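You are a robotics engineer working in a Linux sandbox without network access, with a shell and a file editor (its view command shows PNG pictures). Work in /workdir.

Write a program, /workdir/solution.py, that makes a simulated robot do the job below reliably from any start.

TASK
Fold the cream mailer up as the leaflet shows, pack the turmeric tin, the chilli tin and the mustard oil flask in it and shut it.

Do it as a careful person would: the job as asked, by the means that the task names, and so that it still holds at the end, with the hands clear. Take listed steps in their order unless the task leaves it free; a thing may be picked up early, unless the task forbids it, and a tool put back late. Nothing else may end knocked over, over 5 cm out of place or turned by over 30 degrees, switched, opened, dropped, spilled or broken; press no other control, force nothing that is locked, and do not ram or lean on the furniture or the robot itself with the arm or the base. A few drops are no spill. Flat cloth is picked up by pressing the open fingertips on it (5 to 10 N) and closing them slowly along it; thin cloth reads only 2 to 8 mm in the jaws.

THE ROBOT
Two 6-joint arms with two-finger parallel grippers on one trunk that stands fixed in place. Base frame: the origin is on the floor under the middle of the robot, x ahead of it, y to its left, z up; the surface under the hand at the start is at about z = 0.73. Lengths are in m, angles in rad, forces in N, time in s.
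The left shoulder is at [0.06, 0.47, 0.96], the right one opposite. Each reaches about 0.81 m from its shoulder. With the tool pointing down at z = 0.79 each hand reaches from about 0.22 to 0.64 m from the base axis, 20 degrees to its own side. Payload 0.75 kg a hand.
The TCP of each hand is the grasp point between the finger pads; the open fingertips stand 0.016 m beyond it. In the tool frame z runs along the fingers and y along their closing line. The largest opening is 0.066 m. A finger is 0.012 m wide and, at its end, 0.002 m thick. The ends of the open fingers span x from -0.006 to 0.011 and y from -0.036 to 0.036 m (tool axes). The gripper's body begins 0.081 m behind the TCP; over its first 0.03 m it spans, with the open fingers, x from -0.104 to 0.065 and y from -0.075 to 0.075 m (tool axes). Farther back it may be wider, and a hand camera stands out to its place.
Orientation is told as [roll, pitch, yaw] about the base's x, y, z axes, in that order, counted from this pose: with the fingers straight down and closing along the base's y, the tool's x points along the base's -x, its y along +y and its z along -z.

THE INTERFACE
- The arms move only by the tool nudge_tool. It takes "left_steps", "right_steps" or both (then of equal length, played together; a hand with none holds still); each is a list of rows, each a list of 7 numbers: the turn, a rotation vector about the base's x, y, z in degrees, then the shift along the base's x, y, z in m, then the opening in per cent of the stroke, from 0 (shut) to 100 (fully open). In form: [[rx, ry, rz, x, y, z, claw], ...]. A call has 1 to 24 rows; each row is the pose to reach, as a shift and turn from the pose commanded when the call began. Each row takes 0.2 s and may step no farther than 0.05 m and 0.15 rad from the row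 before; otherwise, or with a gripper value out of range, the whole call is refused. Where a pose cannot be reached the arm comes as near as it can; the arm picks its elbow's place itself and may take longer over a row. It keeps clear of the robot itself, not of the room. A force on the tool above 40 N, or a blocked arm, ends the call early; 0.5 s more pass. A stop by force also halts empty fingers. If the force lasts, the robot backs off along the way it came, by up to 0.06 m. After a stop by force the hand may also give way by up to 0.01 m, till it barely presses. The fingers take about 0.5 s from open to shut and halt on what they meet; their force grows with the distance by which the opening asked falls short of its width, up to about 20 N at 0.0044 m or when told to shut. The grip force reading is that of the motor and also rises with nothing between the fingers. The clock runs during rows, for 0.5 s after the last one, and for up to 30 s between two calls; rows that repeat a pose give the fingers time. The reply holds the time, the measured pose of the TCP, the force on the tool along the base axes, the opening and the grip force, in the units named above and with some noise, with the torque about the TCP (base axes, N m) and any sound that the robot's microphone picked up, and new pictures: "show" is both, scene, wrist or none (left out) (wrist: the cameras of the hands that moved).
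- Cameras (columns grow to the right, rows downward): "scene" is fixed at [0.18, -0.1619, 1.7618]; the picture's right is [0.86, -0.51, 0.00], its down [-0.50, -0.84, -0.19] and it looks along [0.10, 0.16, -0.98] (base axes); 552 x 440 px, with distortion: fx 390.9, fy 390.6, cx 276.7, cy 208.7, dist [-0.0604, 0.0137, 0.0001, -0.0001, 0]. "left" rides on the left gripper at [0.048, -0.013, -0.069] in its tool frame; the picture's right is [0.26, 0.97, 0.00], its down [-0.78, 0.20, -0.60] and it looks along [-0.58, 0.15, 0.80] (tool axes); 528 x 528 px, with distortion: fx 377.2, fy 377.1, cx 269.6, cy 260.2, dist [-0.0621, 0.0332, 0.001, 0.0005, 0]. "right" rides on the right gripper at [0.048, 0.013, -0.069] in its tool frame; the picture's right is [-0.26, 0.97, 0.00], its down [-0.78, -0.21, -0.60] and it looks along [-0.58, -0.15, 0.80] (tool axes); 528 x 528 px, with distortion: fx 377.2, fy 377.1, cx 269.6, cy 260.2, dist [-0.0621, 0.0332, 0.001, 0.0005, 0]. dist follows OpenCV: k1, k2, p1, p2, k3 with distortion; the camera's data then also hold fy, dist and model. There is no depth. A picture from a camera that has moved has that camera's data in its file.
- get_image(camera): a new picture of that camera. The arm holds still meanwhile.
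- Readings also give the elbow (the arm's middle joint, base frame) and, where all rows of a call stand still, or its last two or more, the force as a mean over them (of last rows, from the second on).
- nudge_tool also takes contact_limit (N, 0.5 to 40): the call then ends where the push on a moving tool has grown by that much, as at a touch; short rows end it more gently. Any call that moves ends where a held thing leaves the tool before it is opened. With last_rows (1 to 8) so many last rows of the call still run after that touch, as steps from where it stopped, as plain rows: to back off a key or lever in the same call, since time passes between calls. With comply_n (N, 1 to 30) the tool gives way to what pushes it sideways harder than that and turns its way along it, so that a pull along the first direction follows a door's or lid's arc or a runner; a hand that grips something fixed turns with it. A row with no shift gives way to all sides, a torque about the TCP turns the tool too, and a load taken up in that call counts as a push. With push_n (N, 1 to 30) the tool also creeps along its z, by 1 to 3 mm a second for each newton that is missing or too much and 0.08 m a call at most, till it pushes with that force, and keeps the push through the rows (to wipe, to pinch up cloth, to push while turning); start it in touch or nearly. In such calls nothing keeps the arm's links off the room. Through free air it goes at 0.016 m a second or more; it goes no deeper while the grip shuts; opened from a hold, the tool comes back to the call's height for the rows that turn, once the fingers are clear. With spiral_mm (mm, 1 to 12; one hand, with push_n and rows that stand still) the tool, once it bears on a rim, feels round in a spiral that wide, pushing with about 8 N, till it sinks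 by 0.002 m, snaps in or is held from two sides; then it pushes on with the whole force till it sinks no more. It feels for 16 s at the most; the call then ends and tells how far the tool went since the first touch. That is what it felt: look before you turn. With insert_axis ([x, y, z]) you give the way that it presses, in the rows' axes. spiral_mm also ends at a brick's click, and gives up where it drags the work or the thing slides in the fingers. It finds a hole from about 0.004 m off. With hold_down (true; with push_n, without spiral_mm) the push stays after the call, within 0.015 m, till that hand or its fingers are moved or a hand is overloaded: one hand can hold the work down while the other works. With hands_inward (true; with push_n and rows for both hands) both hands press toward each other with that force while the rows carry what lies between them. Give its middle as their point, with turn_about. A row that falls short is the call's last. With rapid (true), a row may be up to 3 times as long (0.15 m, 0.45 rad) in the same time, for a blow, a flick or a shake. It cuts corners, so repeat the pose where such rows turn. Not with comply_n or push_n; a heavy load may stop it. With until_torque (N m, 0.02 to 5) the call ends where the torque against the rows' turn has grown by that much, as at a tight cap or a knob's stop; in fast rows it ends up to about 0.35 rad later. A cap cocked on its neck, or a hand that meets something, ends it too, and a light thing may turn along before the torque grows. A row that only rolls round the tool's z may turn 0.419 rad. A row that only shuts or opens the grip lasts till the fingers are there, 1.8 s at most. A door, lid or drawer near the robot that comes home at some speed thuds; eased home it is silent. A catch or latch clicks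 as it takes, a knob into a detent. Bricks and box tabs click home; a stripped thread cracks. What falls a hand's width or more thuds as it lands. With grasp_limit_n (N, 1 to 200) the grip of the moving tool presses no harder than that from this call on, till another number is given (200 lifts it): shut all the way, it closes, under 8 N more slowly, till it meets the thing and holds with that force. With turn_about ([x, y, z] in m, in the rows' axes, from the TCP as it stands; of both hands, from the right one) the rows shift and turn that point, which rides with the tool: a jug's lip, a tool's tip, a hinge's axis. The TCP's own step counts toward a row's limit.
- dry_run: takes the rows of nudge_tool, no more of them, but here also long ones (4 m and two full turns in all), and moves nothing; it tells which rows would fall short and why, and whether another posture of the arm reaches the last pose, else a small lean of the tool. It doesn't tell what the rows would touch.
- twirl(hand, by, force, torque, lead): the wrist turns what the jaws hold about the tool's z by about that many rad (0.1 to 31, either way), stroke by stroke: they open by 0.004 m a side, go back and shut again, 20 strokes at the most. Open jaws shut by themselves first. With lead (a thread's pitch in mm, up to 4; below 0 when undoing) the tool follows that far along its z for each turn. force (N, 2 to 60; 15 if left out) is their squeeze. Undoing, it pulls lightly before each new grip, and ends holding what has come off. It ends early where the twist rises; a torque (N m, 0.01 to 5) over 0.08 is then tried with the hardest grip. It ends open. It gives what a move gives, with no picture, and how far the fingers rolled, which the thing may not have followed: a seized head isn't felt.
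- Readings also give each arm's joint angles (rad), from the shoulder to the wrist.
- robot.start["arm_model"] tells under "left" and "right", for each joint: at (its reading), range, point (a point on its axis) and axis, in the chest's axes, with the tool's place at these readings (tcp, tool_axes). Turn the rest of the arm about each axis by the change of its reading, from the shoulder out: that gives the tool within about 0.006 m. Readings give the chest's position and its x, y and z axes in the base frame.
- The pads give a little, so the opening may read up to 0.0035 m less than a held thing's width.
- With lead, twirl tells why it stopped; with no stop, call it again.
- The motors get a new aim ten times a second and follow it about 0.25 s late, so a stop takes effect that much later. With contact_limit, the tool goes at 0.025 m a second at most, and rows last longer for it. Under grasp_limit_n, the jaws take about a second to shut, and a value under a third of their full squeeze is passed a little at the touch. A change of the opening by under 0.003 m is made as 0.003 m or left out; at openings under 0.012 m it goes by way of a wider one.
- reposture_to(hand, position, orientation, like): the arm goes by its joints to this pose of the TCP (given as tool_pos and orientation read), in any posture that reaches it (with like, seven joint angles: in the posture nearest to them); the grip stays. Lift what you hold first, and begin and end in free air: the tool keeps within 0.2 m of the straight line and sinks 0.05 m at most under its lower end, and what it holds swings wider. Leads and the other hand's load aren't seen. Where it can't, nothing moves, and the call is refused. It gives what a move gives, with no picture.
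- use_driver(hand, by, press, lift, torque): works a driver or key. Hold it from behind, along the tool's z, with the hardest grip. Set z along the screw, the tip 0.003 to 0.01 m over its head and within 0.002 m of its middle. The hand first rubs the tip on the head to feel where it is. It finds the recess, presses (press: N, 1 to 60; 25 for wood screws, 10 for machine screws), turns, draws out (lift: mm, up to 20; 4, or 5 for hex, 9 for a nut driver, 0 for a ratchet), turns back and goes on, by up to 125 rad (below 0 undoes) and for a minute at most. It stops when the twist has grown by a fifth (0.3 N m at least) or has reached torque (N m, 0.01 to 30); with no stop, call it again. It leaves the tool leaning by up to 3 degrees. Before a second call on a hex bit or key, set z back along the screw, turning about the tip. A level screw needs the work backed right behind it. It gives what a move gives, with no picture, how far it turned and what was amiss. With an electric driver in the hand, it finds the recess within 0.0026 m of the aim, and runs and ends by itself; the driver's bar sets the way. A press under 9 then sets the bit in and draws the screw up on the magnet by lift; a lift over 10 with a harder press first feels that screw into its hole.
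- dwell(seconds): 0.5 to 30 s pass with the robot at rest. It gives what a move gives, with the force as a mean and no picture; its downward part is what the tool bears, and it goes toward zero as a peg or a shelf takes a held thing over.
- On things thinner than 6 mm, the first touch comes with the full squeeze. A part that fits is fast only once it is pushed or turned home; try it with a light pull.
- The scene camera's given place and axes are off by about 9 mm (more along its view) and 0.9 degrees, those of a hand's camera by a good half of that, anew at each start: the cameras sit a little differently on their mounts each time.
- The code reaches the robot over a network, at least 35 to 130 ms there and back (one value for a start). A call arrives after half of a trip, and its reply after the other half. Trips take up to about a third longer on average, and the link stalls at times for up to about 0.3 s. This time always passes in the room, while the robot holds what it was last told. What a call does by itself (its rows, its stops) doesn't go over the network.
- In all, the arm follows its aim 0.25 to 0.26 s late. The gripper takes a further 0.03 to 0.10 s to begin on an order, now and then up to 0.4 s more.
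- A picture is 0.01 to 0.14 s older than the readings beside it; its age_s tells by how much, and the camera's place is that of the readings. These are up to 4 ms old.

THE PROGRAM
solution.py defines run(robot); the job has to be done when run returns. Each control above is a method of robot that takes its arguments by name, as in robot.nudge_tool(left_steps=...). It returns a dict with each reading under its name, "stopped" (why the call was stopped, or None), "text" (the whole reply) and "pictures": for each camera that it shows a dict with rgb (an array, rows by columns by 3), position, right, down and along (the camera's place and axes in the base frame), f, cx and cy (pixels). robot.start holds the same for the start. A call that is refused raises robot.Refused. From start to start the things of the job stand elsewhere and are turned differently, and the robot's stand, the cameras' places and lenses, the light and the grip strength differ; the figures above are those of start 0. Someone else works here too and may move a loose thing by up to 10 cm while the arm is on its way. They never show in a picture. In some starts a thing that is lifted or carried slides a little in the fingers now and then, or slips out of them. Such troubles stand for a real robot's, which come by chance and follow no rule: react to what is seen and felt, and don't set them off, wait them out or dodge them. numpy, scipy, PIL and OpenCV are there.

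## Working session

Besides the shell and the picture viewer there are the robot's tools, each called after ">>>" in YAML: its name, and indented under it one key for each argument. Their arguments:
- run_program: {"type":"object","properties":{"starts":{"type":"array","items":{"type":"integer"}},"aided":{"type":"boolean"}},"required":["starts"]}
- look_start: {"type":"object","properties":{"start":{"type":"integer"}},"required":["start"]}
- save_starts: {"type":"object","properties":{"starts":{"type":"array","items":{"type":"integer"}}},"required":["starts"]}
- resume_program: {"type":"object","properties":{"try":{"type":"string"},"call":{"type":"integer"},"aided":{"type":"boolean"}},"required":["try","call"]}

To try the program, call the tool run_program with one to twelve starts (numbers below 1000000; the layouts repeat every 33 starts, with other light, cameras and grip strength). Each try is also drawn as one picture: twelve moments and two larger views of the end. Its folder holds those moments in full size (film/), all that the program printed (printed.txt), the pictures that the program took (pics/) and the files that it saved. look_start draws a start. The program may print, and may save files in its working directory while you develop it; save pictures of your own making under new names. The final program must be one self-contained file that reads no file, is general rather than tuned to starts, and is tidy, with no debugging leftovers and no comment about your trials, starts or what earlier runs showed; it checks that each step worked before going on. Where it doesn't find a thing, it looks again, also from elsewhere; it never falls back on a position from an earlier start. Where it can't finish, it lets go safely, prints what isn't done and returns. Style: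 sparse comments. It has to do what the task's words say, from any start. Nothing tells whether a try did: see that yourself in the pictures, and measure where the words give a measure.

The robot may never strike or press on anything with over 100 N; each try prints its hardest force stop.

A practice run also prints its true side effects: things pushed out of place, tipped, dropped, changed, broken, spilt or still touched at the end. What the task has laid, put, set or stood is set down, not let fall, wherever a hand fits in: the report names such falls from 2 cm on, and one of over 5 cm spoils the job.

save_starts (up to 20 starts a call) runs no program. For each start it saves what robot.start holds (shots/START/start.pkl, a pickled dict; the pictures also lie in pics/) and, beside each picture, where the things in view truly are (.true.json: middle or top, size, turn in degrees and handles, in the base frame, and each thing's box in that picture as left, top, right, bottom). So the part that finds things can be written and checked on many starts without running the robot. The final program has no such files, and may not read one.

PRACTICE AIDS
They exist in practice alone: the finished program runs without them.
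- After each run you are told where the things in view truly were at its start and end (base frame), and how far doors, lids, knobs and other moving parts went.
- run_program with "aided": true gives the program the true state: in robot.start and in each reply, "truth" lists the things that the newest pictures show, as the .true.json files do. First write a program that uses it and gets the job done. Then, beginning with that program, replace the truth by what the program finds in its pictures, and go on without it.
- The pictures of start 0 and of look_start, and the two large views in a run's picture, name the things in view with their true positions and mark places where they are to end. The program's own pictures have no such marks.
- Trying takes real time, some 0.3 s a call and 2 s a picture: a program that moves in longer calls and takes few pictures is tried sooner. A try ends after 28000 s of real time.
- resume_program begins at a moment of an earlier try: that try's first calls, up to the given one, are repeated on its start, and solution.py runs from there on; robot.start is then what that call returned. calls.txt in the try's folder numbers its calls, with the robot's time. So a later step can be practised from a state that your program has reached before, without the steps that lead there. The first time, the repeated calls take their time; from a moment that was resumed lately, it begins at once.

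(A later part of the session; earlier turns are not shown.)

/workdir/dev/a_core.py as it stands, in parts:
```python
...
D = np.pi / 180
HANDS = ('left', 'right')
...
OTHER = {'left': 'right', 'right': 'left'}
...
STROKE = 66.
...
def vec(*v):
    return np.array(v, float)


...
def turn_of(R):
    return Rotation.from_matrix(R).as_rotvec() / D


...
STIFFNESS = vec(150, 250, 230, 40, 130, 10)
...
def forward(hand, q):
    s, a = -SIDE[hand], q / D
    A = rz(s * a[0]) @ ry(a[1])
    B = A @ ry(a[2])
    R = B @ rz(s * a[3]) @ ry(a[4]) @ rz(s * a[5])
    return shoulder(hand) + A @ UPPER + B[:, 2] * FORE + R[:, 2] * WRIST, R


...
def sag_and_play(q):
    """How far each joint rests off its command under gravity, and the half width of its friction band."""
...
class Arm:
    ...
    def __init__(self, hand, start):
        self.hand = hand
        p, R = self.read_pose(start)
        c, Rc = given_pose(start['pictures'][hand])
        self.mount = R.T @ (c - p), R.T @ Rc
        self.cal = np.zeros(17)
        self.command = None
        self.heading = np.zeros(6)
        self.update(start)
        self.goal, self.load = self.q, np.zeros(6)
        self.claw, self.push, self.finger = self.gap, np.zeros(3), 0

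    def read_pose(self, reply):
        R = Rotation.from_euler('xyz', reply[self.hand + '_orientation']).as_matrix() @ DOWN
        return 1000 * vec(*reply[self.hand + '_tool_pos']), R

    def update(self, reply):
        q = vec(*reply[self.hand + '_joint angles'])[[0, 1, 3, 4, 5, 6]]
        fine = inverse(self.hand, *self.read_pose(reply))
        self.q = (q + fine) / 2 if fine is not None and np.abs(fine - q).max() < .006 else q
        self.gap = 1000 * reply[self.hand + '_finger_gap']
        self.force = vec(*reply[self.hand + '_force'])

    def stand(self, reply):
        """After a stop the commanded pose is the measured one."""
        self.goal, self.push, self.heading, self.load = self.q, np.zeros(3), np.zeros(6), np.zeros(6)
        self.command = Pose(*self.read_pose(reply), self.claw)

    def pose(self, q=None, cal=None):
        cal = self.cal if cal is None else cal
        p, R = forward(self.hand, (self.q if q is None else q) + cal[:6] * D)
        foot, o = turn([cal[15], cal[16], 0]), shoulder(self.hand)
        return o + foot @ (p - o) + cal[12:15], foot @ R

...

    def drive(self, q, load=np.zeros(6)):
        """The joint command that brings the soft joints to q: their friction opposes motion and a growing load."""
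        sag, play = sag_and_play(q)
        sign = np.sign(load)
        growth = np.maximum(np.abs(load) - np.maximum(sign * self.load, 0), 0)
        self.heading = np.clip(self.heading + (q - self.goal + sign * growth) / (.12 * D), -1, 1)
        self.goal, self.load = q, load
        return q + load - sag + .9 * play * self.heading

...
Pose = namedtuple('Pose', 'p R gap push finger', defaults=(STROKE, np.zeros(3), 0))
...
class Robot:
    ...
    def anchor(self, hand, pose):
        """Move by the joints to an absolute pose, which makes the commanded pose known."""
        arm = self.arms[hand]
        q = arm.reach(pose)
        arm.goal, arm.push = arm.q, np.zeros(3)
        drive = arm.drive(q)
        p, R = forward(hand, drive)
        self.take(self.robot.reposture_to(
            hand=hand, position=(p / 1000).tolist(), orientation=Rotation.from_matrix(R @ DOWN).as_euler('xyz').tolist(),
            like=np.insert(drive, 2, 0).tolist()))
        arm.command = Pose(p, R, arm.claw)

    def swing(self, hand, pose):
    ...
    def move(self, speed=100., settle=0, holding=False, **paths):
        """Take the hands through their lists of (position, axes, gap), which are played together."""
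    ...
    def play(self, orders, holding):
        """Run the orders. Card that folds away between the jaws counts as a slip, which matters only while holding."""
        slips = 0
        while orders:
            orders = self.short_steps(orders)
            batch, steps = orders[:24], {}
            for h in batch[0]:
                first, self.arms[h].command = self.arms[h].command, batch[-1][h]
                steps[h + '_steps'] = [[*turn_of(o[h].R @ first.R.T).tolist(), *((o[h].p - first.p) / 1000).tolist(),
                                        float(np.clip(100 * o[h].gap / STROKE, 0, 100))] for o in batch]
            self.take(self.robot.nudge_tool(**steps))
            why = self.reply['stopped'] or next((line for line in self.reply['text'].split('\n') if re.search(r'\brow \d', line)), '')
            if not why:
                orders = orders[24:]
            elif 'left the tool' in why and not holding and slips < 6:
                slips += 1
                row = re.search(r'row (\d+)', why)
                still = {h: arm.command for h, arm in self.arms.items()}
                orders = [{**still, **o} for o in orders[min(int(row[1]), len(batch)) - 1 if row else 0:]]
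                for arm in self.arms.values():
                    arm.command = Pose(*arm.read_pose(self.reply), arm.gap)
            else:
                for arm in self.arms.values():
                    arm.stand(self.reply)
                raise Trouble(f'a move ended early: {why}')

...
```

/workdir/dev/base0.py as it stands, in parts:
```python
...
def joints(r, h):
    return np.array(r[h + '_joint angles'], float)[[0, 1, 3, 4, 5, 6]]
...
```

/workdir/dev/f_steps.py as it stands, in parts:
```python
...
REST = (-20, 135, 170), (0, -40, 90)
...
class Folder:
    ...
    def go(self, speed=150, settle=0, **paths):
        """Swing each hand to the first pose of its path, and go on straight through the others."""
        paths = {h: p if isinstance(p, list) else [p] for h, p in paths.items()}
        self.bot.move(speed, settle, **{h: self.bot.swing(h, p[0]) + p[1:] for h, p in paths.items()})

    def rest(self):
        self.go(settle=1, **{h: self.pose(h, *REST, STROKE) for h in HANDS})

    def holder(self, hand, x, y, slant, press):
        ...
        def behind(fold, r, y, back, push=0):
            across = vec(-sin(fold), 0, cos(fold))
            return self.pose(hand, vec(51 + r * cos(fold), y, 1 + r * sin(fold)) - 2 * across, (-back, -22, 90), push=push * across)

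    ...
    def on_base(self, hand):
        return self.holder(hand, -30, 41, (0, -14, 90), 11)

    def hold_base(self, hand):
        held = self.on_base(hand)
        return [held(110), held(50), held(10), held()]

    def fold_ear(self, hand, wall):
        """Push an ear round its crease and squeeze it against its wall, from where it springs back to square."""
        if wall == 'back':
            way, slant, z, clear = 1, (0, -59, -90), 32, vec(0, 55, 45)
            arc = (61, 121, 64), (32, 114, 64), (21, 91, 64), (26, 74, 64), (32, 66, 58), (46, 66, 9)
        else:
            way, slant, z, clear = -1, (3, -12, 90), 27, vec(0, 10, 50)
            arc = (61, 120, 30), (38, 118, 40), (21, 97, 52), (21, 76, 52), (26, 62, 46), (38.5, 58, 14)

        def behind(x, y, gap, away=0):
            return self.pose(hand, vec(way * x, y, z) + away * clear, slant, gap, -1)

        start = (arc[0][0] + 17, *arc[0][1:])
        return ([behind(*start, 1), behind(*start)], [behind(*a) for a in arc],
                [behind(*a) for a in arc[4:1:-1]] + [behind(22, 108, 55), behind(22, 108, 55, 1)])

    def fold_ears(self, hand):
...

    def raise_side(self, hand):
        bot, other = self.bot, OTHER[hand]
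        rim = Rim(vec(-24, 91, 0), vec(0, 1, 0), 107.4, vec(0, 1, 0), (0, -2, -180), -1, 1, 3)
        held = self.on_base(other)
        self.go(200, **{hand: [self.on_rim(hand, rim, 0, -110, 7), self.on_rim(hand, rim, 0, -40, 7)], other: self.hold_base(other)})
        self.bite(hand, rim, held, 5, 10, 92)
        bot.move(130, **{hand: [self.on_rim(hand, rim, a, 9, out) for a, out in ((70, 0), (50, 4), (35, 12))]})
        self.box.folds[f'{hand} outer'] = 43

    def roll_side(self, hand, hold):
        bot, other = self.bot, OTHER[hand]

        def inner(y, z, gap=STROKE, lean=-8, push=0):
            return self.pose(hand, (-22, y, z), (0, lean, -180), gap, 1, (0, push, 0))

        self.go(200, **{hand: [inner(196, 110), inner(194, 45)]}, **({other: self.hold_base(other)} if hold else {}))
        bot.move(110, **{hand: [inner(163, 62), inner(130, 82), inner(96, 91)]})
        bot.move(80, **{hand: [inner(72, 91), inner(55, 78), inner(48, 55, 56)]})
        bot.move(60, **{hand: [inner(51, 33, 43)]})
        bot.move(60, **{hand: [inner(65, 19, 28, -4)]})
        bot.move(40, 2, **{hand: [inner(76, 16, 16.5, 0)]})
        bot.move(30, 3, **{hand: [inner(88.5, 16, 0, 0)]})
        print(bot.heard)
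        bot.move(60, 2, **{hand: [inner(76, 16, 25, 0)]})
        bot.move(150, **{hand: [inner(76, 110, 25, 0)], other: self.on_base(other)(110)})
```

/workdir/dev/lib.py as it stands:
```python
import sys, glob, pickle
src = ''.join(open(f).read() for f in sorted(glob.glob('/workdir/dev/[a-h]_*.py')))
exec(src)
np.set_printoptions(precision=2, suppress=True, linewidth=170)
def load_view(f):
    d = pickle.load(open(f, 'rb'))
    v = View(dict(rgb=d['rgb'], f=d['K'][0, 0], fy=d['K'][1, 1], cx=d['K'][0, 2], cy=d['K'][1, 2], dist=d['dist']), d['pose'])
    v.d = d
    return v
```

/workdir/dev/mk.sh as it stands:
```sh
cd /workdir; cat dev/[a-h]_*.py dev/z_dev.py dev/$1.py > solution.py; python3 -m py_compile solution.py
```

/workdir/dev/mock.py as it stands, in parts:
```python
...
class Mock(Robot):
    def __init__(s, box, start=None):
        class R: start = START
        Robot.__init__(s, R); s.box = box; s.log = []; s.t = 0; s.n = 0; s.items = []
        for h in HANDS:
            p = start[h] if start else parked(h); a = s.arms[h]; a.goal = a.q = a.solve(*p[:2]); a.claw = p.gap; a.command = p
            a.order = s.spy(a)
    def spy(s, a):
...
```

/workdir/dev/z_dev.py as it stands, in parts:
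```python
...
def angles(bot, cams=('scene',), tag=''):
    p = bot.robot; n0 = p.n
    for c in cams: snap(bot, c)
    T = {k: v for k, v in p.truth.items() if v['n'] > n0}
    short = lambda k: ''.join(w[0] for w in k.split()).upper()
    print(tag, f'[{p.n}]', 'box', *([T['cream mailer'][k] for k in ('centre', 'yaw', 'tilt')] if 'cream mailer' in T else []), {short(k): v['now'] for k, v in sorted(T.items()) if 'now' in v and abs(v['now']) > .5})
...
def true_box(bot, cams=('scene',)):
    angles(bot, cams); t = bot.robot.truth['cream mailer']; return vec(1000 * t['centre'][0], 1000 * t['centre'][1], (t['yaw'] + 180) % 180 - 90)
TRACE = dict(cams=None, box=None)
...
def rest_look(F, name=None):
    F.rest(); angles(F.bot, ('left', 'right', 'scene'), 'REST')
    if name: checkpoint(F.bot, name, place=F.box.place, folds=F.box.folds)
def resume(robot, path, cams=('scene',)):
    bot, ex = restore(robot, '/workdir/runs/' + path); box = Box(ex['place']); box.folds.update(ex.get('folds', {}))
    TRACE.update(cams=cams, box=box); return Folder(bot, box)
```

```bash
cd /workdir; cat dev/stiff.py | head -20; cat > /tmp/k.py <<'E'
exec(open('/workdir/dev/lib.py').read())
def load(p):
    f=open(p,'rb'); L=[]
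    while True:
        try: L.append(pickle.load(f))
        except EOFError: return L
def torques(h,q,F,T):
    p,R=forward(h,q); out=[]
    for dq in np.eye(6)*1e-5:
        p2,R2=forward(h,q+dq); out.append(((p2-p)/1000@F+turn_of(R2@R.T)*D@T)/1e-5)
    return -np.array(out)
rows=[]
for r in ('029','030','032','035','037','038','039','040'):
    L=load(f'/workdir/runs/{r}_start0/joints.pkl')
    for i,e in enumerate(L):
        for h in HANDS:
            q,c,aim,F,T,gap,gf=e[h]
            if c is None: continue
            tau=torques(h,q,F,np.array(T)); rows.append((r,i,h,q,c,tau,F))
good=[x for x in rows if x[0] in('029','032','037','038')]
Q=np.array([x[3] for x in good]); C=np.array([x[4] for x in good]); Tq=np.array([x[5] for x in good]); S=np.array([sag_and_play(q)[0] for q in Q])
for j in range(6):
    y=(C+S-Q)[:,j]; A=np.c_[Tq[:,j],np.ones(len(y))]; w=np.ones(len(y))
    for _ in range(8):
        k=np.linalg.lstsq(A*w[:,None],y*w,rcond=None)[0]; e=y-A@k; w=1/np.sqrt(1+(e/.002)**2)
    print(j,'K',round(1/k[0],1),'off',round(k[1]/D,2),'mad',round(np.median(abs(e))/D,3),'p90',round(np.percentile(abs(e),90)/D,3))
for r,i,h,q,c,tau,F in rows:
    if r=='040' and 11<i<27:
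        est=q-sag_and_play(q)[0]+tau/STIFFNESS
        print(r,i,h[0],(forward(h,est)[0]-forward(h,c)[0]).round(1),turn_of(forward(h,est)[1]@forward(h,c)[1].T).round(1),'sag',(forward(h,q-sag_and_play(q)[0])[0]-forward(h,q)[0]).round(1),F.round(0))
E
python3 /tmp/k.py
```

```text
import sys
exec(open('dev/fit2.py').read().split("if __name__=='__main__':\n  for st")[0])
def load(f):
    out=[];f=open(f,'rb')
    while True:
        try: out.append(pickle.load(f))
        except EOFError: return out
L=load('runs/008_start0/joints.pkl')[:-1]
T=[];E=[];G=[]
for r in L:
  for h in SIDE:
    q,qc,aim,F,M,gap,gf=r[h];p,R,ax,pt,tau=chain(h,q)
    T.append([ax[j]@(np.cross(p-pt[j],F)+M) for j in range(6)]);E.append(q-qc);G.append(tau)
    if h=='right': print(F,((q-qc)/D).round(2),np.round(T[-1],2),((fk(h,q)[0]-fk(h,aim)[0])*1000).round(1))
T=np.array(T);E=np.array(E);G=np.array(G)
for j in range(6):
    A=np.c_[E[:,j],np.ones(len(E))];x=np.linalg.lstsq(A,T[:,j],rcond=None)[0]
    print(j,x.round(2),(A@x-T[:,j]).std().round(2),T[:,j].std().round(2), 'inv',(T[:,j].var()/np.cov(T[:,j],E[:,j])[0,1]).round(1))
0 K 179.8 off 0.02 mad 0.112 p90 0.337
1 K 206.8 off 0.25 mad 0.598 p90 1.219
2 K 391.8 off 0.04 mad 0.172 p90 0.506
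3 K 56.2 off 0.13 mad 0.18 p90 0.517
4 K 165.7 off 0.02 mad 0.183 p90 0.589
5 K 18.8 off -0.01 mad 0.204 p90 0.563
040 12 l [-2.2  0.8  2.3] [0.1 0.  0. ] sag [ 3.8 -6.2 14.9] [-1.  9. 23.]
040 12 r [6.3 6.1 9.5] [ 1.5 -1.3 -0.2] sag [4.2 4.7 8.7] [ -4. -12.   5.]
040 13 l [-0.3 -0.2  3.7] [-0.3 -0.3 -0.1] sag [ 3.8 -6.2 14.9] [-2.  4. 22.]
040 13 r [2.5 2.4 9.2] [ 1.5 -0.8 -0.3] sag [ 2.2  3.6 12.9] [-2. -4.  0.]
040 14 l [ 0.3 -0.1  3.8] [-0.3 -0.4 -0.1] sag [ 3.8 -6.2 14.9] [-2.  5. 22.]
040 14 r [-3.8 -1.5 -5.7] [-0.8  0.7 -0.1] sag [3.2 3.8 8.7] [ 3.  3. -1.]
040 15 l [-0.7  1.5  1.9] [-0.  -0.2  0.1] sag [ 3.8 -6.2 14.9] [-1.  3. 22.]
040 15 r [4.2 2.4 6.3] [ 0.3 -0.8  0.1] sag [3.8 3.1 6.5] [ 0. -0.  1.]
040 16 l [1.8 0.5 4.2] [-0.3 -0.5  0. ] sag [ 3.8 -6.2 14.9] [-2.  4. 21.]
040 16 r [3.7 2.6 6.9] [ 1.  -0.9  0.1] sag [2.8 3.3 9.5] [-2. -3. -0.]
040 17 l [0.5 0.8 3.4] [-0.2 -0.4 -0.1] sag [ 3.8 -6.2 14.9] [-2.  3. 21.]
040 17 r [4.1 1.1 9.4] [ 0.6 -0.7 -0.3] sag [ 3.2  4.4 11.8] [-3. -3.  2.]
040 18 l [-1.8  0.1  2.9] [-0.2 -0.3 -0.2] sag [ 3.8 -6.2 14.9] [-1.  4. 21.]
040 18 r [3.7 2.  9.5] [ 0.6 -0.9 -0.3] sag [ 3.5  4.9 12. ] [-3. -4.  4.]
040 19 l [  4.9 -11.7  23.3] [-2.8 -1.6  0.1] sag [ 3.8 -6.2 14.9] [-1.  4.  6.]
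040 19 r [ 5.5 -0.  11.4] [ 1.  -1.1 -0.2] sag [ 3.6  5.2 12. ] [-1. -0. -1.]
040 20 l [ 1.2 -5.7 14.4] [-1.5 -0.8  0. ] sag [ 3.8 -6.2 14.9] [ 1.  1. 11.]
040 20 r [ 4.1  7.4 14.8] [ 2.  -1.3  0.2] sag [ 3.6  5.2 12.1] [-0. -4. -0.]
040 21 l [ 5.8 -8.9 22.2] [-2.4 -1.5  0.2] sag [ 3.8 -6.2 14.9] [-1.  2.  5.]
040 21 r [ 4.5  2.  12.4] [ 1.3 -0.8 -0.2] sag [ 3.6  5.2 12.1] [ 0. -2.  1.]
040 22 l [ 4.8 -6.9 17.1] [-2.  -1.1  0.3] sag [ 3.8 -6.2 14.9] [-1.  3. 10.]
040 22 r [ 7.   9.1 18.4] [ 2.6 -1.7  0. ] sag [ 3.6  5.2 12.1] [-2. -6. -1.]
040 23 l [ 1.7 -8.  16.4] [-2.  -0.8 -0. ] sag [ 3.8 -6.1 14.9] [-0.  5. 11.]
040 23 r [0.9 0.3 2.4] [-0.  -0.1 -0.6] sag [ 3.6  5.2 11.9] [ 3.  2. -4.]
040 24 l [ 2.9 -6.6 16.1] [-1.8 -0.8  0.4] sag [ 3.8 -6.1 14.9] [-0.  3. 10.]
040 24 r [0.6 0.4 2.7] [-0.1 -0.3 -0.1] sag [ 3.5  5.2 11.9] [ 2.  2. -2.]
040 25 l [ 1.5 -7.8  3. ] [-0.8 -0.4 -0.7] sag [ 2.  -3.2 14.9] [-0.  1. -3.]
040 25 r [2.6 2.  1.1] [ 0.5 -0.7  0.2] sag [ 2.1  3.  11.6] [-1.  0. -2.]
040 26 l [-1.  -5.7  4.5] [-0.1 -0.1 -0.4] sag [ 1.9 -1.5  9.1] [ 3. -3. -1.]
040 26 r [-2.1  2.5 -0.6] [-2.7  1.1  1.3] sag [2.2 1.9 9.3] [ 5.  4. -0.]
```

```bash
cd /workdir; python3 - <<'E'
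s=open('dev/a_core.py').read()
a=s.index("    def stand(self, reply):"); b=s.index("    def pose(self, q=None, cal=None):")
s=s[:a]+'''    def halt(self):
        """After a stop the robot commands the pose that keeps the arm where it is; that is known only roughly."""
        self.command = Pose(*forward(self.hand, self.q - .85 * sag_and_play(self.q)[0]), self.gap)
        self.anchored = False

    def stand(self):
        self.halt()
        self.goal, self.push, self.heading, self.load = self.q, np.zeros(3), np.zeros(6), np.zeros(6)

'''+s[b:]
s=s.replace("        self.command = None\n","        self.command, self.anchored = None, False\n")
s=s.replace("arm.command = Pose(*arm.read_pose(self.reply), arm.gap)","arm.halt()").replace("arm.stand(self.reply)","arm.stand()")
s=s.replace("        arm.command = Pose(p, R, arm.claw)\n","        arm.command, arm.anchored = Pose(p, R, arm.claw), True\n")
open('dev/a_core.py','w').write(s)
s=open('dev/z_dev.py').read()
s=s.replace("load=np.zeros(6))","load=np.zeros(6), anchored=True)")
open('dev/z_dev.py','w').write(s)
s=open('dev/mock.py').read()
s=s.replace("a.command = p\n","a.command = p; a.anchored = True\n")
open('dev/mock.py','w').write(s)
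s=open('dev/f_steps.py').read()
s=s.replace("""        self.go(settle=1, **{h: self.pose(h, *REST, STROKE) for h in HANDS})
""","""        poses = {h: self.pose(h, *REST, STROKE) for h in HANDS}
        self.go(settle=1, **poses)
        for h in HANDS:
            if not self.bot.arms[h].anchored:
                self.bot.anchor(h, poses[h])
""")
a=s.index("    def raise_side(self, hand):")
s=s[:a]+'''    def raise_side(self, hand):
        bot, other = self.bot, OTHER[hand]
        held = self.on_base(other)

        def outer(y, z, push=0, down=0):
            return self.pose(hand, (-24, y, z), (0, -2, -180), STROKE, -1, (0, -push, -down))

        self.go(200, **{hand: [outer(206, 110), outer(206, 40)], other: self.hold_base(other)})
        bot.move(80, **{hand: [outer(206, 6), outer(205, 0, 0, 3)]})
        bot.move(30, 1, **{hand: [outer(198.4, 0, f, 3) for f in (0, 2.5, 5)], other: [held(0, (0, -f, 0)) for f in (0, 1.7, 3.5)]})
        bot.move(110, **{hand: [outer(195.3, 17, 5), outer(186, 33, 4), outer(171, 52, 2), outer(149, 69), outer(119, 80), outer(77, 81)],
                         other: [held(0, (0, -3.5, 0))] * 2 + [held()]})
        bot.move(150, **{hand: [outer(125, 82), outer(165, 70), outer(195, 62), outer(200, 110)]})

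    def roll_side(self, hand, hold):
        bot, other = self.bot, OTHER[hand]

        def inner(y, z, gap=STROKE, lean=-8, push=0):
            return self.pose(hand, (-22, y, z), (0, lean, -180), gap, 1, (0, 0, -push))

        self.go(200, **{hand: [inner(196, 110), inner(194, 45)]}, **({other: self.hold_base(other)} if hold else {}))
        bot.move(110, **{hand: [inner(163, 58), inner(130, 78), inner(96, 86)]})
        bot.move(80, **{hand: [inner(70, 82), inner(64, 66, 56)]})
        bot.move(60, **{hand: [inner(68, 52, 46)]})
        bot.move(60, **{hand: [inner(73, 42, 32)]})
        bot.move(60, **{hand: [inner(75, 30, 20, -4)]})
        bot.move(40, 1, **{hand: [inner(77, 18, 16, 0)]})
        bot.move(30, 3, **{hand: [inner(88.5, 18, 0, 0)]})
        print(bot.heard)
        bot.move(30, 1, **{hand: [inner(88.5, 16, 0, 0, 10)]})
        print(bot.heard)
        bot.move(60, 2, **{hand: [inner(76, 18, 25, 0)]})
        bot.move(60, 2, **{hand: [inner(56, 18, 66, 0)]})
        bot.move(150, **{hand: [inner(56, 110, 66, 0)], other: self.on_base(other)(110)})
'''
open('dev/f_steps.py','w').write(s)
E
cat > dev/e9.py <<'E'
def run(robot):
    F = resume(robot, '037_start0/ck_d.pkl', ['scene'])
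    F.box.place = true_box(F.bot)
    F.raise_side('left'); F.roll_side('left', False); F.rest(); F.go(left=F.pose('left', (-20, 135, 140), REST[1], 66), right=F.pose('right', (-20, 135, 140), REST[1], 66)); rest_look(F, 'e')
E
sh dev/mk.sh e9
```

```text
(no output)
```

>>> resume_program:
  try: "037_start0"
  call: 118
  aided: true

```text
start 0: the program crashed; ended at 218 s after 27 calls; force stops 1, the hardest at 40 N; side effects: kit box is still touched; kit box left side is still touched; kit box left inner is still touched; picture: runs/041_start0/film.png
truly, at the start (base frame, m): cream mailer middle [0.348, -0.02, 0.743], turned -90.0 degrees; turmeric tin middle [0.337, 0.279, 0.755], turned 24.0 degrees; cream mailer inside top [0.352, -0.02, 0.744], turned -90.0 degrees; chilli tin middle [0.468, 0.283, 0.755], turned 62.0 degrees; mustard oil flask middle [0.382, -0.343, 0.752], turned 34.0 degrees; cream mailer left inner wall middle [0.348, 0.153, 0.743], turned to -0.0 degrees (shut 90.0, open 0.0); cream mailer left wall top middle [0.348, 0.125, 0.743], turned to -0.0 degrees (shut 90.0, open 0.0); cream mailer left outer wall middle [0.348, 0.097, 0.743], turned to 0.0 degrees (shut 90.0, open 0.0); cream mailer right outer wall middle [0.348, -0.137, 0.743], turned to 0.0 degrees (shut 90.0, open 0.0); cream mailer left front ear middle [0.273, 0.09, 0.743], turned to -0.0 degrees (shut 90.0, open 0.0); cream mailer right wall top middle [0.348, -0.165, 0.743], turned to -0.0 degrees (shut 90.0, open 0.0); cream mailer right front ear middle [0.273, -0.13, 0.743], turned to -0.0 degrees (shut 90.0, open 0.0); cream mailer right inner wall middle [0.348, -0.193, 0.743], turned to -0.0 degrees (shut 90.0, open 0.0); cream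 mailer right back ear middle [0.423, -0.13, 0.743], turned to 0.0 degrees (shut 90.0, open 0.0); cream mailer left back ear middle [0.423, 0.09, 0.743], turned to 0.0 degrees (shut 90.0, open 0.0); cream mailer front wall middle [0.271, -0.02, 0.743], turned to 0.0 degrees (shut 90.0, open 0.0)
truly, at the end (base frame, m): cream mailer middle [0.336, -0.019, 0.743], turned -91.0 degrees; turmeric tin middle [0.337, 0.279, 0.755], turned 24.0 degrees; cream mailer inside top [0.34, -0.019, 0.744], turned -91.0 degrees; chilli tin middle [0.468, 0.283, 0.755], turned 62.0 degrees; mustard oil flask middle [0.382, -0.343, 0.752], turned 34.0 degrees; cream mailer left wall top middle [0.338, 0.07, 0.797], turned to -0.2 degrees (shut 90.0, open 0.0); cream mailer left inner wall middle [0.337, 0.047, 0.79], turned to 109.6 degrees (shut 90.0, open 0.0); cream mailer left front ear middle [0.304, 0.066, 0.771], turned to 100.6 degrees (shut 90.0, open 0.0); cream mailer right front ear middle [0.301, -0.107, 0.771], turned to 89.3 degrees (shut 90.0, open 0.0); cream mailer left outer wall middle [0.338, 0.071, 0.769], turned to 92.2 degrees (shut 90.0, open 0.0); cream mailer front wall middle [0.281, -0.018, 0.768], turned to 79.5 degrees (shut 90.0, open 0.0); cream mailer left back ear middle [0.373, 0.056, 0.769], turned to 127.3 degrees (shut 90.0, open 0.0); cream mailer right back ear middle [0.366, -0.106, 0.769], turned to 93.3 degrees (shut 90.0, open 0.0); cream mailer right outer wall middle [0.335, -0.135, 0.743], turned to 0.1 degrees (shut 90.0, open 0.0); cream mailer left lid wing middle [0.396, 0.082, 0.846], turned to 1.2 degrees (shut 90.0, open 0.0); cream mailer back wall middle [0.389, -0.019, 0.769], turned to 85.5 degrees (shut 90.0, open 0.0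)
truly, parts that move: cream mailer left inner wall turns from 90 (shut) to 0 (open) degrees: -0 at the start, -0 to 109.6 on the way, 109.6 at the end; cream mailer left wall top turns from 90 (shut) to 0 (open) degrees: -0 at the start, -0.2 to 12.7 on the way, -0.2 at the end; cream mailer left outer wall turns from 90 (shut) to 0 (open) degrees: 0 at the start, 0 to 92.7 on the way, 92.2 at the end; cream mailer right outer wall turns from 90 (shut) to 0 (open) degrees: 0 at the start, 0 to 0.1 on the way, 0.1 at the end; cream mailer left front ear turns from 90 (shut) to 0 (open) degrees: -0 at the start, -0 to 103.4 on the way, 100.6 at the end; cream mailer right wall top turns from 90 (shut) to 0 (open) degrees: -0 at the start, -0 to -0 on the way, 0 at the end; cream mailer right front ear turns from 90 (shut) to 0 (open) degrees: -0 at the start, -0 to 89.3 on the way, 89.3 at the end; cream mailer right inner wall turns from 90 (shut) to 0 (open) degrees: -0 at the start, -0 to -0 on the way, 0 at the end
91.0 0 {'FW': 79.5, 'LBE': 94.6, 'LFE': 89.9, 'LIW': 78.5, 'LLW': 1.2, 'LOW': 78.2, 'LWT': 10.1, 'RBE': 93.3, 'RFE': 89.3}
roll_side t215 L [-21,67,54] g46 F[0,2,3] R [-31,43,4] g0 F[-2,-1,20]  [139] box [0.336, -0.019, 0.743] -91.0 0 {'FW': 79.5, 'LBE': 94.6, 'LFE': 89.9, 'LIW': 99.7, 'LLW': 1.2, 'LOW': 73.3, 'LWT': 11.0, 'RBE': 93.3, 'RFE': 89.3}
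roll_side t215 L [-21,67,51] g32 F[-3,3,7] R [-31,43,4] g0 F[0,0,18]  [141] box [0.336, -0.019, 0.743] -91.0 0 {'BW': 81.0, 'FW': 79.5, 'LBE': 109.2, 'LFE': 89.9, 'LIW': 101.7, 'LLW': 1.2, 'LOW': 84.0, 'LWT': 8.6, 'RBE': 93.3, 'RFE': 89.3}
roll_side t216 L [-21,65,48] g27 F[-7,10,20] R [-31,43,3] g0 F[0,0,16]  [143] box [0.336, -0.019, 0.743] -91.0 0 {'BW': 86.1, 'FW': 79.5, 'LBE': 129.6, 'LFE': 103.4, 'LIW': 109.5, 'LLW': 1.2, 'LOW': 92.7, 'RBE': 93.3, 'RFE': 89.3}
  NOTE 144 nudge_tool ['stops so far: 1, the hardest at 40 N', 'stopped in row 3 (left hand): the force on the tool passed its limit at 40 N (the readings are from after the stop); the commanded pose is now the measured one']
roll_side t218 L [-19,61,48] g31 F[0,0,1] R [-31,43,4] g0 F[-1,-2,7]  [145] box [0.336, -0.019, 0.743] -91.0 0 {'BW': 85.5, 'FW': 79.5, 'LBE': 127.2, 'LFE': 100.4, 'LIW': 109.6, 'LLW': 1.2, 'LOW': 92.2, 'RBE': 93.3, 'RFE': 89.3}
Traceback (most recent call last):
  File "solution.py", line 892, in run
    F.raise_side('left'); F.roll_side('left', False); F.rest(); F.go(left=F.pose('left', (-20, 135, 140), REST[1], 66), right=F.pose('right', (-20, 135, 140), REST[1], 66)); rest_look(F, 'e')
                          ~~~~~~~~~~~^^^^^^^^^^^^^^^
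  File "solution.py", line 807, in roll_side
    bot.move(40, 1, **{hand: [inner(77, 18, 16, 0)]})
    ~~~~~~~~^^^^^^^^^^^^^^^^^^^^^^^^^^^^^^^^^^^^^^^^^
  File "solution.py", line 879, in _m
    try: _move(self, *a, **k)
         ~~~~~^^^^^^^^^^^^^^^
  File "solution.py", line 431, in move
    self.play(orders + orders[-1:] * settle, holding)
    ~~~~~~~~~^^^^^^^^^^^^^^^^^^^^^^^^^^^^^^^^^^^^^^^^
  File "solution.py", line 466, in play
    raise Trouble(f'a move ended early: {why}')
<run_path>.Trouble: a move ended early: stopped in row 3 (left hand): the force on the tool passed its limit at 40 N (the readings are from after the stop); the commanded pose is now the measured one
```

```bash
cd /workdir; cat > dev/tr.sh <<'E'
sed "s/'//g; s/, 0.743//; s/: /:/g; s/, /,/g" /workdir/runs/$1_*/printed.txt | sed -E 's/,?[LR]LW:[01]\.[0-9]//g; s/,L:[01]\.[0-9]//' | cut -c1-260
E
sh dev/tr.sh 041 | head -8
```

```text
 [119] box [0.336,-0.019] -91.0 0 {LBE:94.6,LFE:89.9,RBE:93.3,RFE:89.3}
raise_side t201 L [-23,203,43] g65 F[1,-1,2] R [-32,43,3] g0 F[-2,-4,20]  [123] box [0.336,-0.019] -91.0 0 {BW:79.1,FW:79.5,LBE:94.6,LFE:89.9,RBE:93.3,RFE:89.3}
raise_side t203 L [-24,204,1] g65 F[0,0,10] R [-32,43,3] g0 F[-1,-4,17]  [125] box [0.336,-0.019] -91.0 0 {BW:79.1,FW:79.5,LBE:94.6,LFE:89.9,RBE:93.3,RFE:89.3}
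raise_side t204 L [-24,200,1] g66 F[-3,13,10] R [-32,43,3] g0 F[-2,-9,22]  [127] box [0.336,-0.019] -91.0 0 {BW:79.1,FW:79.5,LBE:94.6,LFE:89.9,RBE:93.3,RFE:89.3}
raise_side t207 L [-22,78,82] g66 F[-2,6,1] R [-32,43,3] g0 F[0,-1,20]  [129] box [0.336,-0.019] -91.0 0 {BW:79.1,FW:79.5,LBE:94.6,LFE:89.9,LIW:68.9,LOW:62.8,LWT:12.7,RBE:93.3,RFE:89.3}
raise_side t209 L [-23,200,109] g66 F[0,1,-2] R [-31,43,3] g0 F[-1,0,20]  [131] box [0.336,-0.019] -91.0 0 {BW:79.1,FW:79.5,LFE:89.9,LIW:37.8,LWT:1.4,RBE:93.3,RFE:89.3}
roll_side t210 L [-22,193,48] g66 F[0,-1,1] R [-31,43,3] g0 F[0,0,20]  [133] box [0.336,-0.019] -91.0 0 {BW:79.1,FW:79.5,LIW:37.8,LOW:27.3,LWT:1.4,RBE:93.3,RFE:89.3}
roll_side t212 L [-20,98,87] g66 F[-2,4,0] R [-31,43,4] g0 F[0,-1,20]  [135] box [0.336,-0.019] -91.0 0 {FW:79.5,LBE:94.6,LFE:89.9,LIW:53.5,LOW:64.9,LWT:5.0,RBE:93.3,RFE:89.3}
```

```bash
cd /workdir; python3 - <<'E'
s=open('dev/f_steps.py').read()
a=s.index("        bot.move(110, **{hand: [inner(163, 58)")
s=s[:a]+'''        bot.move(110, **{hand: [inner(150, 52), inner(120, 60), inner(95, 64)]})
        bot.move(80, **{hand: [inner(76, 64)]})
        bot.move(80, **{hand: [inner(56, 60)]})
        bot.move(60, **{hand: [inner(54, 42, 42)]})
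        bot.move(60, **{hand: [inner(68, 38, 25, -4)]})
        bot.move(40, **{hand: [inner(79, 40, 13, 0)]})
        bot.move(40, **{hand: [inner(83, 32, 9, 0, 4)]})
        bot.move(40, 1, **{hand: [inner(84, 18, 8, 0, 4)]})
        print(bot.heard)
        bot.move(30, 3, **{hand: [inner(88.5, 18, 0, 0)]})
        print(bot.heard)
        bot.move(30, 1, **{hand: [inner(88.5, 16, 0, 0, 10)]})
        print(bot.heard)
        bot.move(60, 2, **{hand: [inner(76, 18, 25, 0)]})
        bot.move(60, 2, **{hand: [inner(56, 18, 66, 0)]})
        bot.move(150, **{hand: [inner(56, 110, 66, 0)], other: self.on_base(other)(110)})
'''
open('dev/f_steps.py','w').write(s)
E
sh dev/mk.sh e9
```

```text
(no output)
```

>>> resume_program:
  try: "037_start0"
  call: 118
  aided: true

```text
start 0: the program ran to its end; ended at 239 s after 49 calls; force stops 0; side effects: none; picture: runs/042_start0/film.png
truly, at the start (base frame, m): cream mailer middle [0.348, -0.02, 0.743], turned -90.0 degrees; turmeric tin middle [0.337, 0.279, 0.755], turned 24.0 degrees; cream mailer inside top [0.352, -0.02, 0.744], turned -90.0 degrees; chilli tin middle [0.468, 0.283, 0.755], turned 62.0 degrees; mustard oil flask middle [0.382, -0.343, 0.752], turned 34.0 degrees; cream mailer left inner wall middle [0.348, 0.153, 0.743], turned to -0.0 degrees (shut 90.0, open 0.0); cream mailer left wall top middle [0.348, 0.125, 0.743], turned to -0.0 degrees (shut 90.0, open 0.0); cream mailer left outer wall middle [0.348, 0.097, 0.743], turned to 0.0 degrees (shut 90.0, open 0.0); cream mailer right outer wall middle [0.348, -0.137, 0.743], turned to 0.0 degrees (shut 90.0, open 0.0); cream mailer left front ear middle [0.273, 0.09, 0.743], turned to -0.0 degrees (shut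 90.0, open 0.0); cream mailer right wall top middle [0.348, -0.165, 0.743], turned to -0.0 degrees (shut 90.0, open 0.0); cream mailer right front ear middle [0.273, -0.13, 0.743], turned to -0.0 degrees (shut 90.0, open 0.0); cream mailer right inner wall middle [0.348, -0.193, 0.743], turned to -0.0 degrees (shut 90.0, open 0.0); cream mailer right back ear middle [0.423, -0.13, 0.743], turned to 0.0 degrees (shut 90.0, open 0.0); cream mailer left back ear middle [0.423, 0.09, 0.743], turned to 0.0 degrees (shut 90.0, open 0.0); cream mailer front wall middle [0.271, -0.02, 0.743], turned to 0.0 degrees (shut 90.0, open 0.0)
truly, at the end (base frame, m): cream mailer middle [0.336, -0.018, 0.743], turned -92.0 degrees; turmeric tin middle [0.337, 0.279, 0.755], turned 24.0 degrees; cream mailer inside top [0.34, -0.018, 0.744], turned -92.0 degrees; chilli tin middle [0.468, 0.283, 0.755], turned 62.0 degrees; mustard oil flask middle [0.382, -0.343, 0.752], turned 34.0 degrees; cream mailer right lid wing middle [0.4, -0.122, 0.845], turned to 1.3 degrees (shut 90.0, open 0.0); cream mailer left lid wing middle [0.407, 0.081, 0.845], turned to 1.2 degrees (shut 90.0, open 0.0); cream mailer left inner wall middle [0.34, 0.085, 0.801], turned to 73.1 degrees (shut 90.0, open 0.0); cream mailer left wall top middle [0.34, 0.107, 0.785], turned to 25.9 degrees (shut 90.0, open 0.0); cream mailer left front ear middle [0.306, 0.073, 0.771], turned to 87.3 degrees (shut 90.0, open 0.0); cream mailer right front ear middle [0.299, -0.109, 0.771], turned to 79.8 degrees (shut 90.0, open 0.0); cream mailer left outer wall middle [0.34, 0.09, 0.763], turned to 50.3 degrees (shut 90.0, open 0.0); cream mailer left back ear middle [0.373, 0.07, 0.771], turned to 87.3 degrees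 (shut 90.0, open 0.0); cream mailer right back ear middle [0.367, -0.106, 0.771], turned to 93.1 degrees (shut 90.0, open 0.0); cream mailer tuck flap middle [0.416, -0.021, 0.915], turned to 0.0 degrees (shut 90.0, open 0.0); cream mailer right wall top middle [0.331, -0.163, 0.744], turned to 0.0 degrees (shut 90.0, open 0.0)
truly, parts that move: cream mailer left inner wall turns from 90 (shut) to 0 (open) degrees: -0 at the start, -0 to 131.9 on the way, 73.1 at the end; cream mailer left wall top turns from 90 (shut) to 0 (open) degrees: -0 at the start, -2.1 to 53.5 on the way, 25.9 at the end; cream mailer left outer wall turns from 90 (shut) to 0 (open) degrees: 0 at the start, 0 to 92.4 on the way, 50.3 at the end; cream mailer right outer wall turns from 90 (shut) to 0 (open) degrees: 0 at the start, 0 to 0.1 on the way, 0.1 at the end; cream mailer left front ear turns from 90 (shut) to 0 (open) degrees: -0 at the start, -0 to 101.4 on the way, 87.3 at the end; cream mailer right wall top turns from 90 (shut) to 0 (open) degrees: -0 at the start, -0 to -0 on the way, 0 at the end; cream mailer right front ear turns from 90 (shut) to 0 (open) degrees: -0 at the start, -0 to 89.3 on the way, 79.8 at the end; cream mailer right inner wall turns from 90 (shut) to 0 (open) degrees: -0 at the start, -0 to -0 on the way, 0 at the end
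LFE': 99.1, 'LIW': 124.2, 'LOW': 91.8, 'LWT': -2.1, 'RBE': 93.3, 'RFE': 89.3}
roll_side t218 L [-21,79,39] g15 F[-1,5,0] R [-32,43,3] g0 F[-1,0,19]  [145] box [0.336, -0.018, 0.743] -91.0 0 {'BW': 78.6, 'FW': 79.0, 'LBE': 89.9, 'LFE': 89.9, 'LIW': 131.8, 'LOW': 90.4, 'LWT': 17.6, 'RBE': 93.3, 'RFE': 89.3}
roll_side t219 L [-21,83,35] g10 F[-2,3,13] R [-31,43,3] g0 F[0,-1,18]  [147] box [0.336, -0.019, 0.743] -91.0 0 {'BW': 78.8, 'FW': 79.1, 'LBE': 90.0, 'LFE': 90.0, 'LIW': 126.6, 'LOW': 90.5, 'LWT': 38.8, 'RBE': 93.3, 'RFE': 89.3}
roll_side t220 L [-19,84,23] g9 F[1,2,10] R [-31,43,3] g0 F[-1,-2,20]  [149] box [0.336, -0.019, 0.743] -91.0 0 {'BW': 79.4, 'FW': 79.4, 'LBE': 89.9, 'LFE': 89.9, 'LIW': 126.6, 'LOW': 90.4, 'LWT': 47.3, 'RBE': 93.3, 'RFE': 89.3}

roll_side t222 L [-19,88,21] g5 F[0,2,6] R [-31,43,3] g0 F[0,-1,20]  [151] box [0.336, -0.019, 0.743] -91.0 0 {'BW': 79.7, 'FW': 79.7, 'LBE': 89.9, 'LFE': 89.9, 'LIW': 126.7, 'LOW': 90.5, 'LWT': 52.7, 'RBE': 93.3, 'RFE': 89.3}

roll_side t223 L [-19,87,21] g5 F[0,3,21] R [-31,43,4] g0 F[1,0,17]  [153] box [0.336, -0.019, 0.743] -91.0 0 {'BW': 79.9, 'FW': 79.9, 'LBE': 89.9, 'LFE': 89.9, 'LIW': 126.0, 'LOW': 90.4, 'LWT': 53.5, 'RBE': 93.3, 'RFE': 89.3}

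roll_side t224 L [-23,77,16] g25 F[2,-2,-4] R [-31,43,4] g0 F[-1,-1,20]  [155] box [0.336, -0.019, 0.743] -91.0 0 {'BW': 80.0, 'FW': 80.0, 'LBE': 89.5, 'LFE': 89.5, 'LIW': 121.8, 'LOW': 90.0, 'LWT': 42.9, 'RBE': 93.3, 'RFE': 89.3}
roll_side t226 L [-24,56,17] g66 F[1,-5,-3] R [-31,43,4] g0 F[1,0,18]  [157] box [0.336, -0.019, 0.743] -91.0 0 {'BW': 80.0, 'FW': 80.0, 'LBE': 88.9, 'LFE': 88.9, 'LIW': 103.9, 'LOW': 87.7, 'LWT': 34.2, 'RBE': 93.3, 'RFE': 89.3}
roll_side t227 L [-21,58,108] g66 F[-1,0,-3] R [-29,41,112] g0 F[0,0,-3]  [159] box [0.336, -0.018, 0.743] -92.0 0 {'FW': 80.1, 'LBE': 87.3, 'LFE': 87.3, 'LIW': 73.1, 'LLW': 1.2, 'LOW': 50.3, 'LWT': 25.9, 'L': 0.7, 'RBE': 93.1, 'RFE': 79.8, 'RLW': 1.3}
rest t237 L [-19,135,168] g66 F[3,-3,-1] R [-19,135,169] g66 F[3,2,0] [161]
run t237 L [-19,136,142] g66 F[0,0,2] R [-19,136,142] g66 F[0,0,2]  [163] box [0.336, -0.018, 0.743] -92.0 0 {'LBE': 87.3, 'LFE': 87.3, 'LIW': 73.1, 'LLW': 1.2, 'LOW': 50.3, 'LWT': 25.9, 'RBE': 93.1, 'RFE': 79.8, 'RLW': 1.3}
rest t238 L [-19,137,168] g66 F[0,0,-2] R [-19,136,169] g66 F[1,0,-3] [164]
REST [167] box [0.336, -0.018, 0.743] -92.0 0 {'LBE': 87.3, 'LFE': 87.3, 'LIW': 73.1, 'LLW': 1.2, 'LOW': 50.3, 'LWT': 25.9, 'RBE': 93.1, 'RFE': 79.8, 'RLW': 1.3}
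checkpoint e at call 167
```

```bash
cd /workdir; sh dev/tr.sh 042 | sed -n 7,16p
```

```text
roll_side t210 L [-22,192,48] g66 F[1,-1,2] R [-32,43,3] g0 F[-1,0,20]  [133] box [0.336,-0.019] -91.0 0 {BW:79.1,FW:79.5,LIW:37.6,LOW:27.1,LWT:1.4,RBE:93.3,RFE:89.3}
roll_side t212 L [-20,96,66] g66 F[-2,4,2] R [-32,43,3] g0 F[0,0,20]  [135] box [0.336,-0.018] -91.0 0 {FW:79.5,LBE:94.6,LFE:89.9,LIW:74.0,LOW:68.3,LWT:10.0,RBE:93.3,RFE:89.3}
roll_side t213 L [-20,77,66] g66 F[-2,4,2] R [-32,43,3] g0 F[0,0,19]  [137] box [0.336,-0.018] -91.0 0 {FW:79.5,LBE:94.6,LFE:89.9,LIW:66.4,LOW:85.9,LWT:8.5,RBE:93.3,RFE:89.3}
roll_side t214 L [-21,57,62] g66 F[-2,4,2] R [-32,43,3] g0 F[-1,0,19]  [139] box [0.336,-0.018] -91.0 0 {FW:79.5,LBE:100.8,LFE:101.2,LIW:72.3,LOW:92.3,LWT:9.9,RBE:93.3,RFE:89.3}
roll_side t215 L [-21,55,44] g42 F[-2,4,2] R [-32,43,3] g0 F[0,0,20]  [141] box [0.336,-0.018] -91.0 0 {BW:79.1,FW:79.4,LBE:94.7,LFE:94.3,LIW:101.0,LOW:91.2,LWT:11.3,RBE:93.3,RFE:89.3}
roll_side t216 L [-21,63,41] g29 F[-2,4,0] R [-32,43,3] g0 F[-1,-1,19]  [143] box [0.336,-0.018] -91.0 0 {BW:78.3,FW:78.8,LBE:98.7,LFE:99.1,LIW:124.2,LOW:91.8,LWT:-2.1,RBE:93.3,RFE:89.3}
roll_side t218 L [-21,79,39] g15 F[-1,5,0] R [-32,43,3] g0 F[-1,0,19]  [145] box [0.336,-0.018] -91.0 0 {BW:78.6,FW:79.0,LBE:89.9,LFE:89.9,LIW:131.8,LOW:90.4,LWT:17.6,RBE:93.3,RFE:89.3}
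roll_side t219 L [-21,83,35] g10 F[-2,3,13] R [-31,43,3] g0 F[0,-1,18]  [147] box [0.336,-0.019] -91.0 0 {BW:78.8,FW:79.1,LBE:90.0,LFE:90.0,LIW:126.6,LOW:90.5,LWT:38.8,RBE:93.3,RFE:89.3}
roll_side t220 L [-19,84,23] g9 F[1,2,10] R [-31,43,3] g0 F[-1,-2,20]  [149] box [0.336,-0.019] -91.0 0 {BW:79.4,FW:79.4,LBE:89.9,LFE:89.9,LIW:126.6,LOW:90.4,LWT:47.3,RBE:93.3,RFE:89.3}
```

```bash
cd /workdir; python3 - <<'E'
s=open('dev/f_steps.py').read()
s=s.replace("""                [behind(*a) for a in arc[4:1:-1]] + [behind(22, 108, 55), behind(22, 108, 55, 1)])""",
"""                [behind(x, y, wall_x - x) for x, y, _ in arc[:1:-1]] + [behind(22, 108, 40), behind(22, 108, 40, 1)])""")
s=s.replace("way, slant, z, clear = 1, (0, -59, -90), 32, vec(0, 55, 45)","way, slant, z, clear, wall_x = 1, (0, -59, -90), 32, vec(0, 55, 45), 54")
s=s.replace("way, slant, z, clear = -1, (3, -12, 90), 27, vec(0, 10, 50)","way, slant, z, clear, wall_x = -1, (3, -12, 90), 27, vec(0, 10, 50), 52.5")
s=s.replace("""        bot.move(30, 1, **{hand: [inner(88.5, 16, 0, 0, 10)]})
        print(bot.heard)
""","")
open('dev/f_steps.py','w').write(s)
E
cat > dev/e9.py <<'E'
def run(robot):
    F = resume(robot, '032_start0/ck_c.pkl', ['scene'])
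    F.box.place = true_box(F.bot); F.box.folds.update(front=87.3, back=83); TRACE['cams'] = None
    F.fold_ears('right'); angles(F.bot)
    F.fold_ears('left'); rest_look(F, 'd')
    F.box.place = true_box(F.bot); TRACE['cams'] = ['scene']
    F.raise_side('right'); F.roll_side('right', False); rest_look(F, 'e')
    F.box.place = true_box(F.bot); TRACE['cams'] = None
    F.raise_side('left'); TRACE['cams'] = ['scene']; F.roll_side('left', False); rest_look(F, 'f')
E
sh dev/mk.sh e9
```

```text
(no output)
```

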